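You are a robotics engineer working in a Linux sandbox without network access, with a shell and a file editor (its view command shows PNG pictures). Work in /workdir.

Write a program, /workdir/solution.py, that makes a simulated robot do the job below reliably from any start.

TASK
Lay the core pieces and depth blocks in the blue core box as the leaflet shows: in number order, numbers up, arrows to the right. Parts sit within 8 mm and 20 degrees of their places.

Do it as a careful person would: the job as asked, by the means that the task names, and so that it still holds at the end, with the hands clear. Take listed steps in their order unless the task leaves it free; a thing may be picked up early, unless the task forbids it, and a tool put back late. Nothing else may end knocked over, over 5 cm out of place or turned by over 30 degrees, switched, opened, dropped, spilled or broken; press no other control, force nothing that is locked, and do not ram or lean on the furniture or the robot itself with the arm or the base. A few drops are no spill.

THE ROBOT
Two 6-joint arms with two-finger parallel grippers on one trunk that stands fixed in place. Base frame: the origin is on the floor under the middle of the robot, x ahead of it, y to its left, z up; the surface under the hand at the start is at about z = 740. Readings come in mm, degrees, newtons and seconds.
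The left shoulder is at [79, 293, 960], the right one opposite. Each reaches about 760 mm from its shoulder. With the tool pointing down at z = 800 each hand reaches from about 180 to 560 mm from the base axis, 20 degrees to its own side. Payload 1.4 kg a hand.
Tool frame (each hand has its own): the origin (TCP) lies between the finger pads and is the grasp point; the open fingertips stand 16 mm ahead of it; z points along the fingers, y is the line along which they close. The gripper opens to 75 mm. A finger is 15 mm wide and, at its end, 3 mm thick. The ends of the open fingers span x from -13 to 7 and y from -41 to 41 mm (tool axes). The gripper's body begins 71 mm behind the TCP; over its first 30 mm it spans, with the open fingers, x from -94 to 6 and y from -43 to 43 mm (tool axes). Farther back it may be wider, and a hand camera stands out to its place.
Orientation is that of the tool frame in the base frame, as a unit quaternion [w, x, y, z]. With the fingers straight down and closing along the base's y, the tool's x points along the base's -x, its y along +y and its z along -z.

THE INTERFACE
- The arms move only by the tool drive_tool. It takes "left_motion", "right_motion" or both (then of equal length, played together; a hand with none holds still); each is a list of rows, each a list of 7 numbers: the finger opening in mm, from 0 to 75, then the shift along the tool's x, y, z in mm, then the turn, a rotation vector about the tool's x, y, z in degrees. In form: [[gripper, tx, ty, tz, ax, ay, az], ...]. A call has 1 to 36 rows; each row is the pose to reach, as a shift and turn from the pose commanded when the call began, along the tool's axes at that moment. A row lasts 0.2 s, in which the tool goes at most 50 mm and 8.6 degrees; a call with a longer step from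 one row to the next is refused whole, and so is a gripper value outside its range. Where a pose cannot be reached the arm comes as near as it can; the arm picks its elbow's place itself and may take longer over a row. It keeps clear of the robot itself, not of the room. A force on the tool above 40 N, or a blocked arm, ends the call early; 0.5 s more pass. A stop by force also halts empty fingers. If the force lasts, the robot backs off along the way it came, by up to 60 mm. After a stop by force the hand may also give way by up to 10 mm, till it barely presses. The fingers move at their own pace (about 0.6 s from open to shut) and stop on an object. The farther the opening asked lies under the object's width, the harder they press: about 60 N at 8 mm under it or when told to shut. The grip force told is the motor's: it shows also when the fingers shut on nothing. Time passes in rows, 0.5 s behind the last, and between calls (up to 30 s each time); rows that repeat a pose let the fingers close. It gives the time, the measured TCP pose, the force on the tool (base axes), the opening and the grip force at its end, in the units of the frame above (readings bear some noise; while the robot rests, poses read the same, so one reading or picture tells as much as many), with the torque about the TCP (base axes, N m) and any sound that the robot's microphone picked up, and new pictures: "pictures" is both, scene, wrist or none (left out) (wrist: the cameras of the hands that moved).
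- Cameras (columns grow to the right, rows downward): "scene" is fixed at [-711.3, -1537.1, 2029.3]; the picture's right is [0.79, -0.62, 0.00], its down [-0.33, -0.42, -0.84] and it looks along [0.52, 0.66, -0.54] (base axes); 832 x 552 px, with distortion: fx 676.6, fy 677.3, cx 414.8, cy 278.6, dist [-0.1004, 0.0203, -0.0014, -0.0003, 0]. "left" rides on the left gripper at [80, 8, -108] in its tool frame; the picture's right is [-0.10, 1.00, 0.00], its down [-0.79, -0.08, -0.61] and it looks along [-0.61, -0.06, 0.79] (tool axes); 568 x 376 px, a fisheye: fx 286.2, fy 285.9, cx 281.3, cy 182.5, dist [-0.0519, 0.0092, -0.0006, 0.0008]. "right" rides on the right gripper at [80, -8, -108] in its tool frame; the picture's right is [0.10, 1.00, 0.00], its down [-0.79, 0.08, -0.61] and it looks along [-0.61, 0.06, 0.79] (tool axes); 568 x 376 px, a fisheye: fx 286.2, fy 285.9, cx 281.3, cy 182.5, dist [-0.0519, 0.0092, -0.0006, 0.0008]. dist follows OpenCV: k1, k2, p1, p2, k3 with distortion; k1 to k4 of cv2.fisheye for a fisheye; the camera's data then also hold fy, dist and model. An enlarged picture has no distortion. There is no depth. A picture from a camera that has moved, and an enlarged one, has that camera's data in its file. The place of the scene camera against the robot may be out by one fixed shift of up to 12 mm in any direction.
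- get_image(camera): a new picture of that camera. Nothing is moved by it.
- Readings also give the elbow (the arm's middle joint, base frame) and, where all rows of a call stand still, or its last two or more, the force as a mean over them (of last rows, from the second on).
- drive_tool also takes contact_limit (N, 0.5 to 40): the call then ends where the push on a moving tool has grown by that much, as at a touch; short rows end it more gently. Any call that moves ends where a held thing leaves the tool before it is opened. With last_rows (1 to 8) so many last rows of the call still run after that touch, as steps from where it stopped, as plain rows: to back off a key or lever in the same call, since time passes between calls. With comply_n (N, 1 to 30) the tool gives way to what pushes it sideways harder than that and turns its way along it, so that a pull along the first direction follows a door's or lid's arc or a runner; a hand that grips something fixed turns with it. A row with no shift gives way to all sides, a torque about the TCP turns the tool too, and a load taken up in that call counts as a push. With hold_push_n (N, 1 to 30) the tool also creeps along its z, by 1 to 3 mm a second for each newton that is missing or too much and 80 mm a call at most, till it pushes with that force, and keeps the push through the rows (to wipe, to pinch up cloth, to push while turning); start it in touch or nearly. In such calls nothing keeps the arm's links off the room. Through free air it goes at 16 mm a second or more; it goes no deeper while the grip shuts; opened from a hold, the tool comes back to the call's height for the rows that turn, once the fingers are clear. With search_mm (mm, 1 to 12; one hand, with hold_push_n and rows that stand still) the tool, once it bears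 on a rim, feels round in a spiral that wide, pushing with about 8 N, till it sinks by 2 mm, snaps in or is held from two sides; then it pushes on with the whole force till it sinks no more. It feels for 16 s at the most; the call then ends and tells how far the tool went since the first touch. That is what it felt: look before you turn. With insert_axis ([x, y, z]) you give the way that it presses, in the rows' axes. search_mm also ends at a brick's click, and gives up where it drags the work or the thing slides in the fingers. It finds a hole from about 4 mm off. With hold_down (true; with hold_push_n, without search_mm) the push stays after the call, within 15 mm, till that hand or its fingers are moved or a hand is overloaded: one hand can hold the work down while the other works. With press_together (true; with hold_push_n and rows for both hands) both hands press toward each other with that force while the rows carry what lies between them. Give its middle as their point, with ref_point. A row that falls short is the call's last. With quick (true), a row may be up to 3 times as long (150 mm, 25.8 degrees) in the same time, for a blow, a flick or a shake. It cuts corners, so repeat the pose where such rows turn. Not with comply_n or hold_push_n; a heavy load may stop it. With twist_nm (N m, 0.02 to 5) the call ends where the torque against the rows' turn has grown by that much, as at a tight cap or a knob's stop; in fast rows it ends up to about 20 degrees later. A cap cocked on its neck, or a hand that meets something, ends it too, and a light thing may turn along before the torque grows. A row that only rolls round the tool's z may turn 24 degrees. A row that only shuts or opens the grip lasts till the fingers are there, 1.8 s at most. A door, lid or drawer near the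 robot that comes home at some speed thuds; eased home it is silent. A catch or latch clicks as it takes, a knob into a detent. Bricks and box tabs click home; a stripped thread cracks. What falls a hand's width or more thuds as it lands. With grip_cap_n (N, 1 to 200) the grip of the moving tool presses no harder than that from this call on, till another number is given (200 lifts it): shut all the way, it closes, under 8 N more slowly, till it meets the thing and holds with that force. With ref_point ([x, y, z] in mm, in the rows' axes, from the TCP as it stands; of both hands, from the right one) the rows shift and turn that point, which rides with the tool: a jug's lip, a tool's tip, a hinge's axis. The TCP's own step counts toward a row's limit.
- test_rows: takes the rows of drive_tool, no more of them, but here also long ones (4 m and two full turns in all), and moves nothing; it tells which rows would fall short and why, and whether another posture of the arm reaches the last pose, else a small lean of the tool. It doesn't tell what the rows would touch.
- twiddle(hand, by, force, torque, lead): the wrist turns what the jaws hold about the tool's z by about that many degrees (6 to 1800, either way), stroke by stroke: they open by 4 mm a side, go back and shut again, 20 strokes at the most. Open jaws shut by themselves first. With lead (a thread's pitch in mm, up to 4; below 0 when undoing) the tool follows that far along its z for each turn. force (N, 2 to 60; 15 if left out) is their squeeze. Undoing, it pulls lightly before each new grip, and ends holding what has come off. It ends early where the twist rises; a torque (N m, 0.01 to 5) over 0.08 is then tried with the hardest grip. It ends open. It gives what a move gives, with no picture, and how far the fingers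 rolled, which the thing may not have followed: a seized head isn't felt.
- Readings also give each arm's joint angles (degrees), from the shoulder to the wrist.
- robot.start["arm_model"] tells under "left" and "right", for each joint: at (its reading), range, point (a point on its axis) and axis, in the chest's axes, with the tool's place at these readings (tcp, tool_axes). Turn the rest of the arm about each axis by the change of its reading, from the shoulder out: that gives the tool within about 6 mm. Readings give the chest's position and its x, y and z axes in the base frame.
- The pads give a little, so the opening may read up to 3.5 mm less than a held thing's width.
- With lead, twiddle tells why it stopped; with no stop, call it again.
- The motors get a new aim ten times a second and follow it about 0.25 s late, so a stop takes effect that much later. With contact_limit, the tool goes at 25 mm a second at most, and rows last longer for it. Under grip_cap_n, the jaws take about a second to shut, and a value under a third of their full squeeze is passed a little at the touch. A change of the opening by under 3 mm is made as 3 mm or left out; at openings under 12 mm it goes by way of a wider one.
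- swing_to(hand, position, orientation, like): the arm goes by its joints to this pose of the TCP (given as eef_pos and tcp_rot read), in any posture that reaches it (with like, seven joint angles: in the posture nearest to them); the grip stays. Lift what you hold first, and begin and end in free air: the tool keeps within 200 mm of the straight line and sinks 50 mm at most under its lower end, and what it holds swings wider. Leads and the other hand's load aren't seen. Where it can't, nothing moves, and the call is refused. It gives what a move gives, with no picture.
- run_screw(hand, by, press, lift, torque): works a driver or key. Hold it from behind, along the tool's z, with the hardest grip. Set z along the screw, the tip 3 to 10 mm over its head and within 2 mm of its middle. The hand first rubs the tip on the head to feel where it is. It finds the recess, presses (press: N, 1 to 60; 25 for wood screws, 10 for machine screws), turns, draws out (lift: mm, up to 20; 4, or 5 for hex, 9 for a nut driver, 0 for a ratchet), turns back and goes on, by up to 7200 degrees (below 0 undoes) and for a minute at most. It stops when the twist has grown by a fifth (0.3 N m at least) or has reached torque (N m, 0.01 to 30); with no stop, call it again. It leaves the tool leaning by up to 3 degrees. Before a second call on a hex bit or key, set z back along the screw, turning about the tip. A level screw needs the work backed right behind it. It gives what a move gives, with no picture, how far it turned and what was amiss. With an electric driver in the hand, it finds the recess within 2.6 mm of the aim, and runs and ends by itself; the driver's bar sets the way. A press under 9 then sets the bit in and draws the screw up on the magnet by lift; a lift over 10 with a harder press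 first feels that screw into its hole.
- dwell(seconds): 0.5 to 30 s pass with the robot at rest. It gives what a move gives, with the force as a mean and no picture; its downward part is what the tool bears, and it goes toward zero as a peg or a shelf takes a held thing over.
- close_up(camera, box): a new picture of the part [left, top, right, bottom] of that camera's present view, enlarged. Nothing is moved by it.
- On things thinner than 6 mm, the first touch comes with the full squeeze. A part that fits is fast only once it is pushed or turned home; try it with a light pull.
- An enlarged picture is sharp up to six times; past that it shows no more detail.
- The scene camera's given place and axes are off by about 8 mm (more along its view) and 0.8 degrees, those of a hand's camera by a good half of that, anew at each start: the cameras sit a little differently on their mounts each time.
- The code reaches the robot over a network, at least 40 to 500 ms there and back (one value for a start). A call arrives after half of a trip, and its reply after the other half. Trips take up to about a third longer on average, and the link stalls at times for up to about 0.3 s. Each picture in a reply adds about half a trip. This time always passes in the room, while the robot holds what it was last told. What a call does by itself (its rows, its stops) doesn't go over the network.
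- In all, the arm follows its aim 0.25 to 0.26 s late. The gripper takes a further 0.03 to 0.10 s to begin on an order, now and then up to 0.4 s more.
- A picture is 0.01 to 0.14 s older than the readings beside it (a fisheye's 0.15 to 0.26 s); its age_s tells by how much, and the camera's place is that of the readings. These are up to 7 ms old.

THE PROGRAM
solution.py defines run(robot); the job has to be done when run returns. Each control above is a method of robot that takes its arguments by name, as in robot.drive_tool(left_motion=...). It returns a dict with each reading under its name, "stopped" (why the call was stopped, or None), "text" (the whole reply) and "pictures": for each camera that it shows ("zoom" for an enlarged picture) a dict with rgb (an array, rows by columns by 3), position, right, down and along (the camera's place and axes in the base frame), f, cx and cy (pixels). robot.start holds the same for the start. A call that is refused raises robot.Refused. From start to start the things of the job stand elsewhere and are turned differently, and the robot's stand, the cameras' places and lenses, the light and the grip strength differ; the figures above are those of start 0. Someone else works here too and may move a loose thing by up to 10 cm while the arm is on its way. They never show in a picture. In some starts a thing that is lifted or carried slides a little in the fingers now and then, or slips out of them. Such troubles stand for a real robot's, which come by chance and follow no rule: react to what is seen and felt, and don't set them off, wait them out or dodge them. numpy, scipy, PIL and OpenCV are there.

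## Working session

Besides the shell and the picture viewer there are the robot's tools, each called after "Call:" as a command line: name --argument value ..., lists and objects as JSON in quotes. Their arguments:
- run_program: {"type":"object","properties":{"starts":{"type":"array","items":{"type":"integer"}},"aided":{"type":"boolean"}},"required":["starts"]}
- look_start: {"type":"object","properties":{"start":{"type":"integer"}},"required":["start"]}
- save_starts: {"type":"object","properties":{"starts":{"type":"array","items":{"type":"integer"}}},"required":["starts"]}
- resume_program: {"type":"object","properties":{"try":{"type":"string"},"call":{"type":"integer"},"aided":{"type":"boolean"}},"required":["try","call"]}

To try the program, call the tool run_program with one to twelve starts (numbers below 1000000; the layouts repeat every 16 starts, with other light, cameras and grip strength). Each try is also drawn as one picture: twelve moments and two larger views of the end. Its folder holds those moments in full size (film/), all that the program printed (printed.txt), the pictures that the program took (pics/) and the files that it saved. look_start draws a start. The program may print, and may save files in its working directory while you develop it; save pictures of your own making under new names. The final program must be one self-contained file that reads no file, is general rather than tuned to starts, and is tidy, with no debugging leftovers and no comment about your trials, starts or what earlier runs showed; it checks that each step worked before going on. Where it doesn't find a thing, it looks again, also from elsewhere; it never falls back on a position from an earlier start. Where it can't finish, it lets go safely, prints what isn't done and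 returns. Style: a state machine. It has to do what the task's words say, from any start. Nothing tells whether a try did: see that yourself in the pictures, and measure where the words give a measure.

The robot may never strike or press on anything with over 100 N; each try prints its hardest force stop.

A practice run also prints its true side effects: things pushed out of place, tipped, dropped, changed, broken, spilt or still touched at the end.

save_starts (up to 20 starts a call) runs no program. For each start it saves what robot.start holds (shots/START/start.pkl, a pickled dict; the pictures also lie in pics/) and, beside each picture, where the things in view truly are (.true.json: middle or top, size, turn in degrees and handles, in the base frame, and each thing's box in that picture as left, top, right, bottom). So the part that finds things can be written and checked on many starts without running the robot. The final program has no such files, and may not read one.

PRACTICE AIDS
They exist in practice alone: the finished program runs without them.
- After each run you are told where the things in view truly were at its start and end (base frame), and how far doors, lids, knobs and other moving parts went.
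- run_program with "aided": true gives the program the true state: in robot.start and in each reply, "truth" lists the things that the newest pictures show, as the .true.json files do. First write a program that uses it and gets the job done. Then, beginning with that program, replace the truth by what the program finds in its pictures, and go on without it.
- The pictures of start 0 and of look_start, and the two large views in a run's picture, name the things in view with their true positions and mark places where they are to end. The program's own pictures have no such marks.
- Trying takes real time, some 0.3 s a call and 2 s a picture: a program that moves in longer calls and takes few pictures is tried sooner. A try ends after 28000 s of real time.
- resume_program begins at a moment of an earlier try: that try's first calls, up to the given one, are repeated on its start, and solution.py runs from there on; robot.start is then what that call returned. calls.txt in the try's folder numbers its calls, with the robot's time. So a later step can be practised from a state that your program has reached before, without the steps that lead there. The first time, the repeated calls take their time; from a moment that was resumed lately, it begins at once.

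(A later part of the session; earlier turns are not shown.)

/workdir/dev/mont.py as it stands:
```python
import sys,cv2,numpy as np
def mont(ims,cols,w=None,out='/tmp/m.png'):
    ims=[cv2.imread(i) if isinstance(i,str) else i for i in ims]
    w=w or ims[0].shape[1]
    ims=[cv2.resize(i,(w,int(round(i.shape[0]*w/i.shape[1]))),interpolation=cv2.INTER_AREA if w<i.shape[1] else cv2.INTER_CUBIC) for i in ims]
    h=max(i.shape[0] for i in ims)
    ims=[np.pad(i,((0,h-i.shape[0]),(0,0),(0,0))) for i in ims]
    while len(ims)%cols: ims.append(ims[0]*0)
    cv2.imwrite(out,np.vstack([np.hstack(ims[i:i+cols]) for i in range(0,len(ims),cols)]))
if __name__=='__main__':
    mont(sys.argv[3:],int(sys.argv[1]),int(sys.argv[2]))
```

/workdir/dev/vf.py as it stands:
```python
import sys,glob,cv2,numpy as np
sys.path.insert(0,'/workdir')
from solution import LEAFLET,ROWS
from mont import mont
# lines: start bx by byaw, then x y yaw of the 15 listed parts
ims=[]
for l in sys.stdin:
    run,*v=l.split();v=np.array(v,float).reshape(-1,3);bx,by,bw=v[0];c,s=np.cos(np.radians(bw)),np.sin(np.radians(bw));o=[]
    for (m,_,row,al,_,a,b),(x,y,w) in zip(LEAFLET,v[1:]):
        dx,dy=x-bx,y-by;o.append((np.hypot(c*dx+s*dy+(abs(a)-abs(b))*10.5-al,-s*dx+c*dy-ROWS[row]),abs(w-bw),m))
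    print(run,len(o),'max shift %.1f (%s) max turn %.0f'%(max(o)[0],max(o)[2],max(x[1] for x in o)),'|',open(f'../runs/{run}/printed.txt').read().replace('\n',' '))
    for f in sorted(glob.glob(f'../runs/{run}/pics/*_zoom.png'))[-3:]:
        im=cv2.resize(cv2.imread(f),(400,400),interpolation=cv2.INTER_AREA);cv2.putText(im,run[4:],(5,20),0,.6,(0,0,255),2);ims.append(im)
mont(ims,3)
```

View /tmp/m.png

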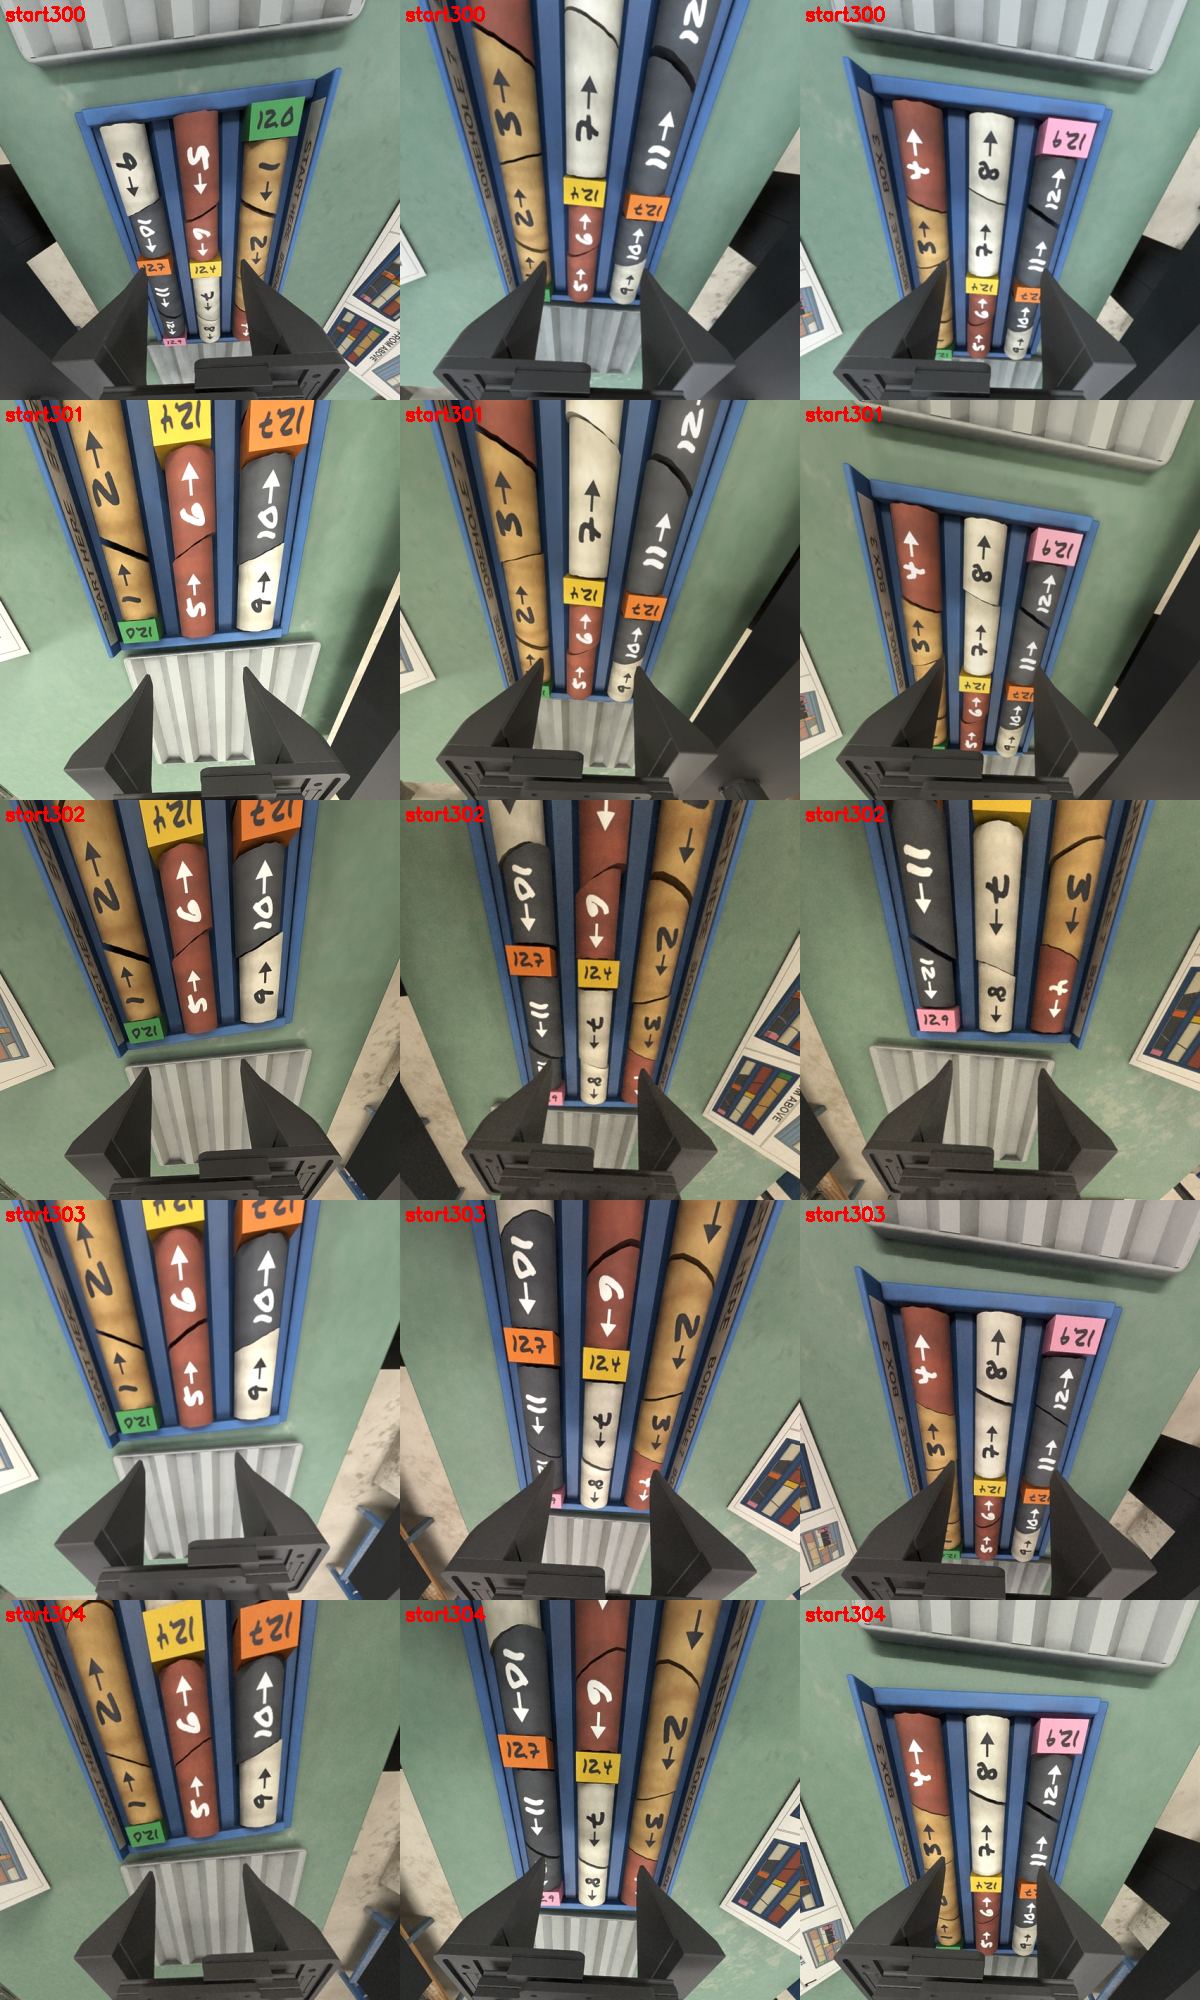

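Call:
run_program --starts '[305,306,307,308,309]'

```text
start 305: the program ran to its end; ended at 874 s after 341 calls; force stops 0; side effects: none; picture: runs/032_start305/film.png
truly, at the start (base frame, mm): core box middle [391.0, -50.0, 770.0], turned -91.0 degrees; green depth block middle [306.0, 217.0, 766.0], turned -90.0 degrees; sandstone core piece middle [374.0, -342.0, 765.0], turned -90.0 degrees; sandstone core piece middle [442.0, 331.0, 765.0], turned 90.0 degrees; sandstone core piece middle [238.0, -454.0, 765.0], turned -90.0 degrees; mudstone core piece middle [238.0, 337.0, 765.0], turned -90.0 degrees; mudstone core piece middle [442.0, -448.0, 765.0], turned 90.0 degrees; mudstone core piece middle [374.0, 222.0, 765.0], turned -90.0 degrees; yellow depth block middle [306.0, -337.0, 766.0], turned -90.0 degrees; limestone core piece middle [306.0, 330.0, 765.0], turned -90.0 degrees; limestone core piece middle [374.0, -450.0, 765.0], turned -90.0 degrees; limestone core piece middle [238.0, 221.0, 765.0], turned 90.0 degrees; shale core piece middle [442.0, -333.0, 765.0], turned -90.0 degrees; orange depth block middle [374.0, 333.0, 766.0], turned -90.0 degrees; shale core piece middle [238.0, -332.0, 765.0], turned 90.0 degrees; shale core piece middle [442.0, 222.0, 765.0], turned -90.0 degrees
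truly, at the end (base frame, mm): core box middle [391.0, -50.0, 770.0], turned -91.0 degrees; green depth block middle [462.0, 102.0, 770.0], turned -91.0 degrees; sandstone core piece middle [462.0, 53.0, 769.0], turned -91.0 degrees; sandstone core piece middle [460.0, -18.0, 769.0], turned -91.0 degrees; sandstone core piece middle [460.0, -99.0, 769.0], turned -91.0 degrees; mudstone core piece middle [459.0, -171.0, 769.0], turned -90.0 degrees; mudstone core piece middle [394.0, 71.0, 769.0], turned -90.0 degrees; mudstone core piece middle [392.0, 6.0, 769.0], turned -91.0 degrees; yellow depth block middle [394.0, -40.0, 770.0], turned -91.0 degrees; limestone core piece middle [391.0, -105.0, 769.0], turned -91.0 degrees; limestone core piece middle [392.0, -178.0, 769.0], turned -91.0 degrees; limestone core piece middle [326.0, 75.0, 769.0], turned -91.0 degrees; shale core piece middle [327.0, 17.0, 769.0], turned -90.0 degrees; orange depth block middle [325.0, -29.0, 770.0], turned -91.0 degrees; shale core piece middle [325.0, -92.0, 769.0], turned -90.0 degrees; shale core piece middle [325.0, -154.0, 769.0], turned -90.0 degrees
All parts lie in the box as the leaflet shows.

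start 306: the program ran to its end; ended at 1008 s after 373 calls; force stops 0; side effects: none; picture: runs/032_start306/film.png
truly, at the start (base frame, mm): core box middle [466.0, 94.0, 770.0], turned -86.0 degrees; green depth block middle [406.0, 367.0, 766.0], turned -90.0 degrees; sandstone core piece middle [474.0, -192.0, 765.0], turned -90.0 degrees; sandstone core piece middle [542.0, 481.0, 765.0], turned 90.0 degrees; sandstone core piece middle [339.0, -315.0, 765.0], turned 85.0 degrees; mudstone core piece middle [338.0, 487.0, 765.0], turned -90.0 degrees; mudstone core piece middle [542.0, -298.0, 765.0], turned 90.0 degrees; mudstone core piece middle [474.0, 372.0, 765.0], turned -90.0 degrees; yellow depth block middle [406.0, -231.0, 766.0], turned 180.0 degrees; limestone core piece middle [406.0, 480.0, 765.0], turned -90.0 degrees; limestone core piece middle [474.0, -300.0, 765.0], turned -90.0 degrees; limestone core piece middle [338.0, 371.0, 765.0], turned 90.0 degrees; shale core piece middle [542.0, -183.0, 765.0], turned -90.0 degrees; orange depth block middle [474.0, 483.0, 766.0], turned -90.0 degrees; shale core piece middle [338.0, -182.0, 765.0], turned 90.0 degrees; shale core piece middle [542.0, 372.0, 765.0], turned -90.0 degrees
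truly, at the end (base frame, mm): core box middle [467.0, 94.0, 770.0], turned -86.0 degrees; green depth block middle [527.0, 250.0, 770.0], turned -87.0 degrees; sandstone core piece middle [530.0, 203.0, 769.0], turned -87.0 degrees; sandstone core piece middle [533.0, 134.0, 769.0], turned -87.0 degrees; sandstone core piece middle [540.0, 50.0, 769.0], turned -86.0 degrees; mudstone core piece middle [545.0, -23.0, 769.0], turned -86.0 degrees; mudstone core piece middle [461.0, 212.0, 769.0], turned -86.0 degrees; mudstone core piece middle [465.0, 150.0, 769.0], turned -86.0 degrees; yellow depth block middle [469.0, 104.0, 770.0], turned -86.0 degrees; limestone core piece middle [473.0, 40.0, 769.0], turned -86.0 degrees; limestone core piece middle [478.0, -32.0, 769.0], turned -86.0 degrees; limestone core piece middle [393.0, 215.0, 769.0], turned -86.0 degrees; shale core piece middle [396.0, 155.0, 769.0], turned -86.0 degrees; orange depth block middle [401.0, 109.0, 770.0], turned -86.0 degrees; shale core piece middle [405.0, 46.0, 769.0], turned -86.0 degrees; shale core piece middle [408.0, -15.0, 769.0], turned -86.0 degrees
All parts lie in the box as the leaflet shows.

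start 307: the program ran to its end; ended at 910 s after 335 calls; force stops 0; side effects: none; picture: runs/032_start307/film.png
truly, at the start (base frame, mm): core box middle [381.0, 51.0, 770.0], turned -89.0 degrees; green depth block middle [306.0, 317.0, 766.0], turned -90.0 degrees; sandstone core piece middle [374.0, -242.0, 765.0], turned -90.0 degrees; sandstone core piece middle [442.0, 431.0, 765.0], turned 90.0 degrees; sandstone core piece middle [238.0, -354.0, 765.0], turned -90.0 degrees; mudstone core piece middle [238.0, 437.0, 765.0], turned -90.0 degrees; mudstone core piece middle [442.0, -348.0, 765.0], turned 90.0 degrees; mudstone core piece middle [374.0, 322.0, 765.0], turned -90.0 degrees; yellow depth block middle [306.0, -237.0, 766.0], turned -90.0 degrees; limestone core piece middle [306.0, 430.0, 765.0], turned -90.0 degrees; limestone core piece middle [374.0, -350.0, 765.0], turned -90.0 degrees; limestone core piece middle [238.0, 321.0, 765.0], turned 90.0 degrees; shale core piece middle [442.0, -233.0, 765.0], turned -90.0 degrees; orange depth block middle [374.0, 433.0, 766.0], turned -90.0 degrees; shale core piece middle [238.0, -232.0, 765.0], turned 90.0 degrees; shale core piece middle [442.0, 322.0, 765.0], turned -90.0 degrees
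truly, at the end (base frame, mm): core box middle [382.0, 51.0, 770.0], turned -89.0 degrees; green depth block middle [451.0, 206.0, 770.0], turned -89.0 degrees; sandstone core piece middle [452.0, 156.0, 769.0], turned -89.0 degrees; sandstone core piece middle [453.0, 84.0, 769.0], turned -90.0 degrees; sandstone core piece middle [453.0, 2.0, 769.0], turned -89.0 degrees; mudstone core piece middle [452.0, -69.0, 769.0], turned -89.0 degrees; mudstone core piece middle [384.0, 171.0, 769.0], turned -90.0 degrees; mudstone core piece middle [383.0, 108.0, 769.0], turned -90.0 degrees; yellow depth block middle [384.0, 60.0, 770.0], turned -89.0 degrees; limestone core piece middle [384.0, -5.0, 769.0], turned -89.0 degrees; limestone core piece middle [383.0, -76.0, 769.0], turned -90.0 degrees; limestone core piece middle [314.0, 177.0, 769.0], turned -89.0 degrees; shale core piece middle [318.0, 117.0, 769.0], turned -90.0 degrees; orange depth block middle [316.0, 70.0, 770.0], turned -89.0 degrees; shale core piece middle [317.0, 7.0, 769.0], turned -89.0 degrees; shale core piece middle [317.0, -55.0, 769.0], turned -90.0 degrees
All parts lie in the box as the leaflet shows.

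start 308: the program ran to its end; ended at 850 s after 285 calls; force stops 0; side effects: none; picture: runs/032_start308/film.png
truly, at the start (base frame, mm): core box middle [371.0, -12.0, 770.0], turned -92.0 degrees; green depth block middle [306.0, 267.0, 766.0], turned -90.0 degrees; sandstone core piece middle [374.0, -292.0, 765.0], turned -90.0 degrees; sandstone core piece middle [442.0, 381.0, 765.0], turned 90.0 degrees; sandstone core piece middle [238.0, -404.0, 765.0], turned -90.0 degrees; mudstone core piece middle [238.0, 387.0, 765.0], turned -90.0 degrees; mudstone core piece middle [442.0, -398.0, 765.0], turned 90.0 degrees; mudstone core piece middle [374.0, 272.0, 765.0], turned -90.0 degrees; yellow depth block middle [306.0, -287.0, 766.0], turned -90.0 degrees; limestone core piece middle [306.0, 380.0, 765.0], turned -90.0 degrees; limestone core piece middle [374.0, -400.0, 765.0], turned -90.0 degrees; limestone core piece middle [238.0, 271.0, 765.0], turned 90.0 degrees; shale core piece middle [442.0, -283.0, 765.0], turned -90.0 degrees; orange depth block middle [374.0, 383.0, 766.0], turned -90.0 degrees; shale core piece middle [238.0, -282.0, 765.0], turned 90.0 degrees; shale core piece middle [442.0, 272.0, 765.0], turned -90.0 degrees
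truly, at the end (base frame, mm): core box middle [372.0, -12.0, 770.0], turned -92.0 degrees; green depth block middle [447.0, 138.0, 770.0], turned -92.0 degrees; sandstone core piece middle [445.0, 90.0, 769.0], turned -92.0 degrees; sandstone core piece middle [443.0, 17.0, 769.0], turned -92.0 degrees; sandstone core piece middle [442.0, -64.0, 769.0], turned -92.0 degrees; mudstone core piece middle [439.0, -135.0, 769.0], turned -92.0 degrees; mudstone core piece middle [380.0, 107.0, 769.0], turned -92.0 degrees; mudstone core piece middle [374.0, 43.0, 769.0], turned -92.0 degrees; yellow depth block middle [376.0, -4.0, 770.0], turned -92.0 degrees; limestone core piece middle [370.0, -67.0, 769.0], turned -92.0 degrees; limestone core piece middle [370.0, -140.0, 769.0], turned -92.0 degrees; limestone core piece middle [310.0, 114.0, 769.0], turned -92.0 degrees; shale core piece middle [311.0, 56.0, 769.0], turned -92.0 degrees; orange depth block middle [307.0, 10.0, 770.0], turned -92.0 degrees; shale core piece middle [307.0, -53.0, 769.0], turned -92.0 degrees; shale core piece middle [301.0, -114.0, 769.0], turned -92.0 degrees
All parts lie in the box as the leaflet shows.

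start 309: the program ran to its end; ended at 842 s after 306 calls; force stops 0; side effects: none; picture: runs/032_start309/film.png
truly, at the start (base frame, mm): core box middle [438.0, -7.0, 770.0], turned -83.0 degrees; green depth block middle [356.0, 267.0, 766.0], turned -90.0 degrees; sandstone core piece middle [424.0, -292.0, 765.0], turned -90.0 degrees; sandstone core piece middle [492.0, 381.0, 765.0], turned 90.0 degrees; sandstone core piece middle [288.0, -404.0, 765.0], turned -90.0 degrees; mudstone core piece middle [288.0, 387.0, 765.0], turned -90.0 degrees; mudstone core piece middle [492.0, -398.0, 765.0], turned 90.0 degrees; mudstone core piece middle [424.0, 272.0, 765.0], turned -90.0 degrees; yellow depth block middle [356.0, -287.0, 766.0], turned -90.0 degrees; limestone core piece middle [356.0, 380.0, 765.0], turned -90.0 degrees; limestone core piece middle [424.0, -400.0, 765.0], turned -90.0 degrees; limestone core piece middle [288.0, 271.0, 765.0], turned 90.0 degrees; shale core piece middle [492.0, -283.0, 765.0], turned -90.0 degrees; orange depth block middle [424.0, 383.0, 766.0], turned -90.0 degrees; shale core piece middle [288.0, -282.0, 765.0], turned 90.0 degrees; shale core piece middle [492.0, 272.0, 765.0], turned -90.0 degrees
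truly, at the end (base frame, mm): core box middle [438.0, -7.0, 770.0], turned -83.0 degrees; green depth block middle [491.0, 153.0, 770.0], turned -83.0 degrees; sandstone core piece middle [497.0, 106.0, 769.0], turned -83.0 degrees; sandstone core piece middle [505.0, 34.0, 769.0], turned -84.0 degrees; sandstone core piece middle [515.0, -46.0, 769.0], turned -84.0 degrees; mudstone core piece middle [522.0, -117.0, 769.0], turned -83.0 degrees; mudstone core piece middle [427.0, 112.0, 769.0], turned -84.0 degrees; mudstone core piece middle [433.0, 50.0, 769.0], turned -84.0 degrees; yellow depth block middle [441.0, 5.0, 770.0], turned -84.0 degrees; limestone core piece middle [446.0, -60.0, 769.0], turned -83.0 degrees; limestone core piece middle [455.0, -131.0, 769.0], turned -83.0 degrees; limestone core piece middle [359.0, 110.0, 769.0], turned -84.0 degrees; shale core piece middle [367.0, 52.0, 769.0], turned -84.0 degrees; orange depth block middle [371.0, 5.0, 770.0], turned -84.0 degrees; shale core piece middle [380.0, -55.0, 769.0], turned -83.0 degrees; shale core piece middle [386.0, -116.0, 769.0], turned -84.0 degrees
All parts lie in the box as the leaflet shows.
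```

```bash
cd /workdir/dev; python3 vf.py <<'E'
032_start305 391 -50 -91 462 102 -91 462 53 -91 460 -18 -91 460 -99 -91 459 -171 -90 394 71 -90 392 6 -91 394 -40 -91 391 -105 -91 392 -178 -91 326 75 -91 327 17 -90 325 -29 -91 325 -92 -90 325 -154 -90
032_start306 467 94 -86 527 250 -87 530 203 -87 533 134 -87 540 50 -86 545 -23 -86 461 212 -86 465 150 -86 469 104 -86 473 40 -86 478 -32 -86 393 215 -86 396 155 -86 401 109 -86 405 46 -86 408 -15 -86
032_start307 382 51 -89 451 206 -89 452 156 -89 453 84 -90 453 2 -89 452 -69 -89 384 171 -90 383 108 -90 384 60 -89 384 -5 -89 383 -76 -90 314 177 -89 318 117 -90 316 70 -89 317 7 -89 317 -55 -90
032_start308 372 -12 -92 447 138 -92 445 90 -92 443 17 -92 442 -64 -92 439 -135 -92 380 107 -92 374 43 -92 376 -4 -92 370 -67 -92 370 -140 -92 310 114 -92 311 56 -92 307 10 -92 307 -53 -92 301 -114 -92
032_start309 438 -7 -83 491 153 -83 497 106 -83 505 34 -84 515 -46 -84 522 -117 -83 427 112 -84 433 50 -84 441 5 -84 446 -60 -83 455 -131 -83 359 110 -84 367 52 -84 371 5 -84 380 -55 -83 386 -116 -84
E
```

```text
032_start305 15 max shift 3.9 (12.7) max turn 1 | All parts lie in the box as the leaflet shows. 
032_start306 15 max shift 3.8 (2) max turn 1 | All parts lie in the box as the leaflet shows. 
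032_start307 15 max shift 5.6 (8) max turn 1 | All parts lie in the box as the leaflet shows. 
032_start308 15 max shift 4.0 (12) max turn 0 | All parts lie in the box as the leaflet shows. 
032_start309 15 max shift 5.2 (12) max turn 1 | All parts lie in the box as the leaflet shows. 
```

View /tmp/m.png

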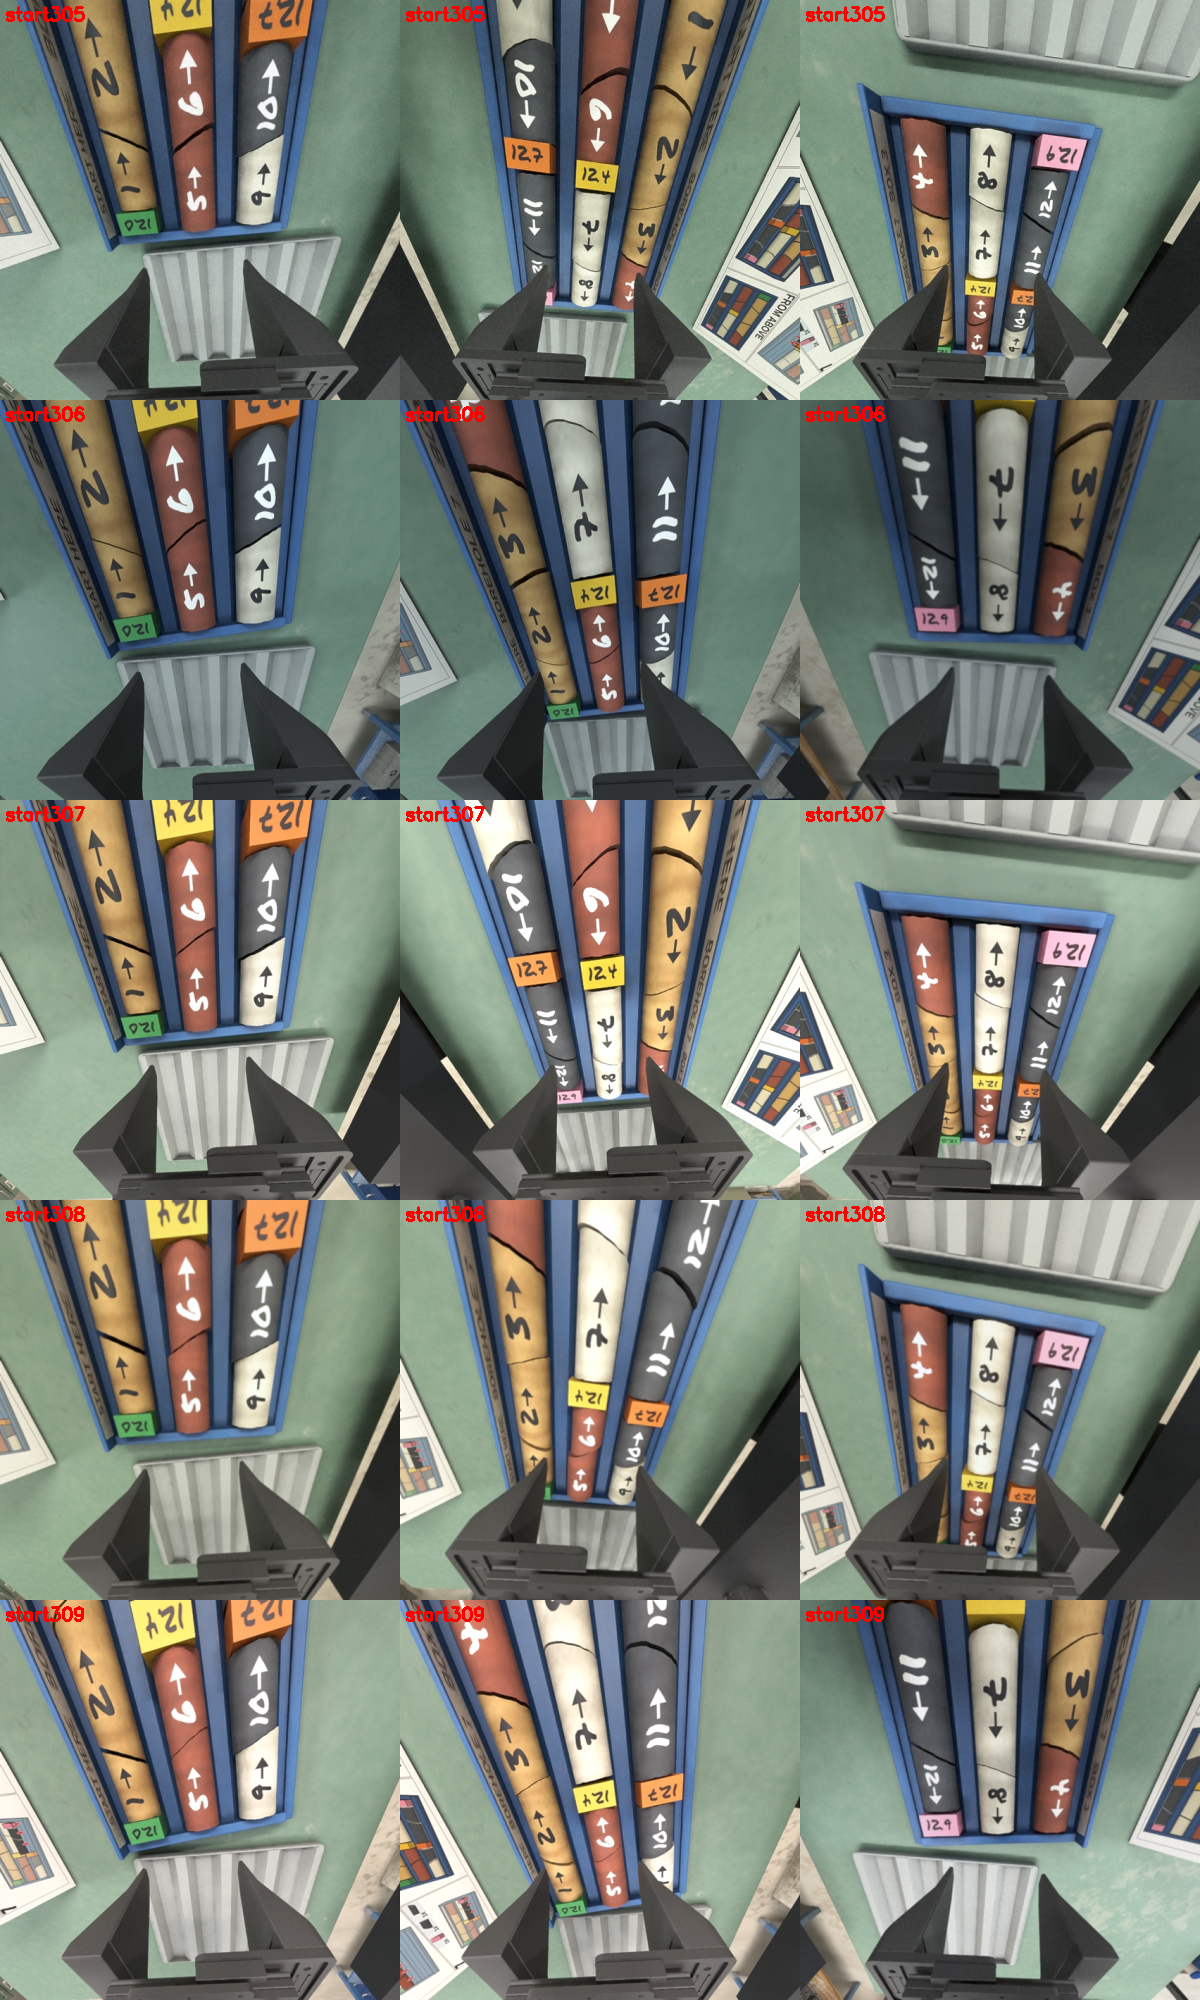

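View /workdir/runs/032_start306/film.png

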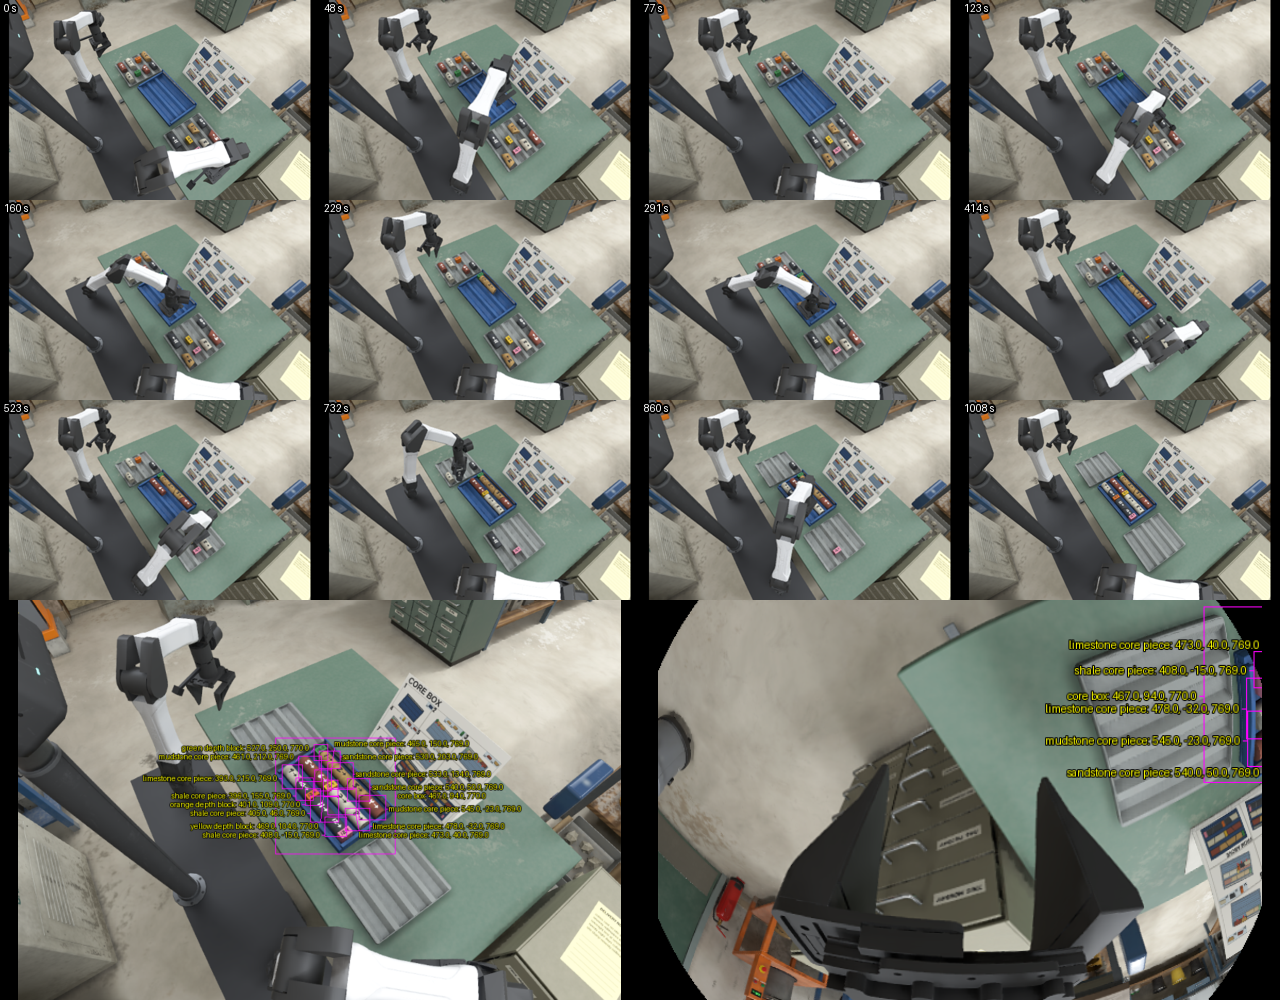

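```bash
cd /workdir; cmp solution.py /tmp/sol_028.py && echo unchanged; grep -nE "^(import|from) " solution.py; echo ---; grep -nE "[^_a-zA-Z.]open\(|imread|imwrite|pickle|np\.(load|save)|truth|TODO|debug" solution.py; echo ---; grep -n "print(" solution.py
```

```text
unchanged
11:from dataclasses import dataclass
12:from enum import Enum, auto
13:from itertools import product
14:from operator import attrgetter, itemgetter
16:import cv2
17:import numpy as np
18:from numpy.linalg import inv, norm
19:from scipy.spatial.transform import Rotation
---
---
1731:                print(f"A call was refused: {refusal}")
1778:        print(f"The {holder.colour} was not found.")
1857:        print(f"The {self.part.name} slipped out of the hand.")
1885:        print("Not in place: " + ", ".join(undone) if undone else "All parts lie in the box as the leaflet shows.")
```

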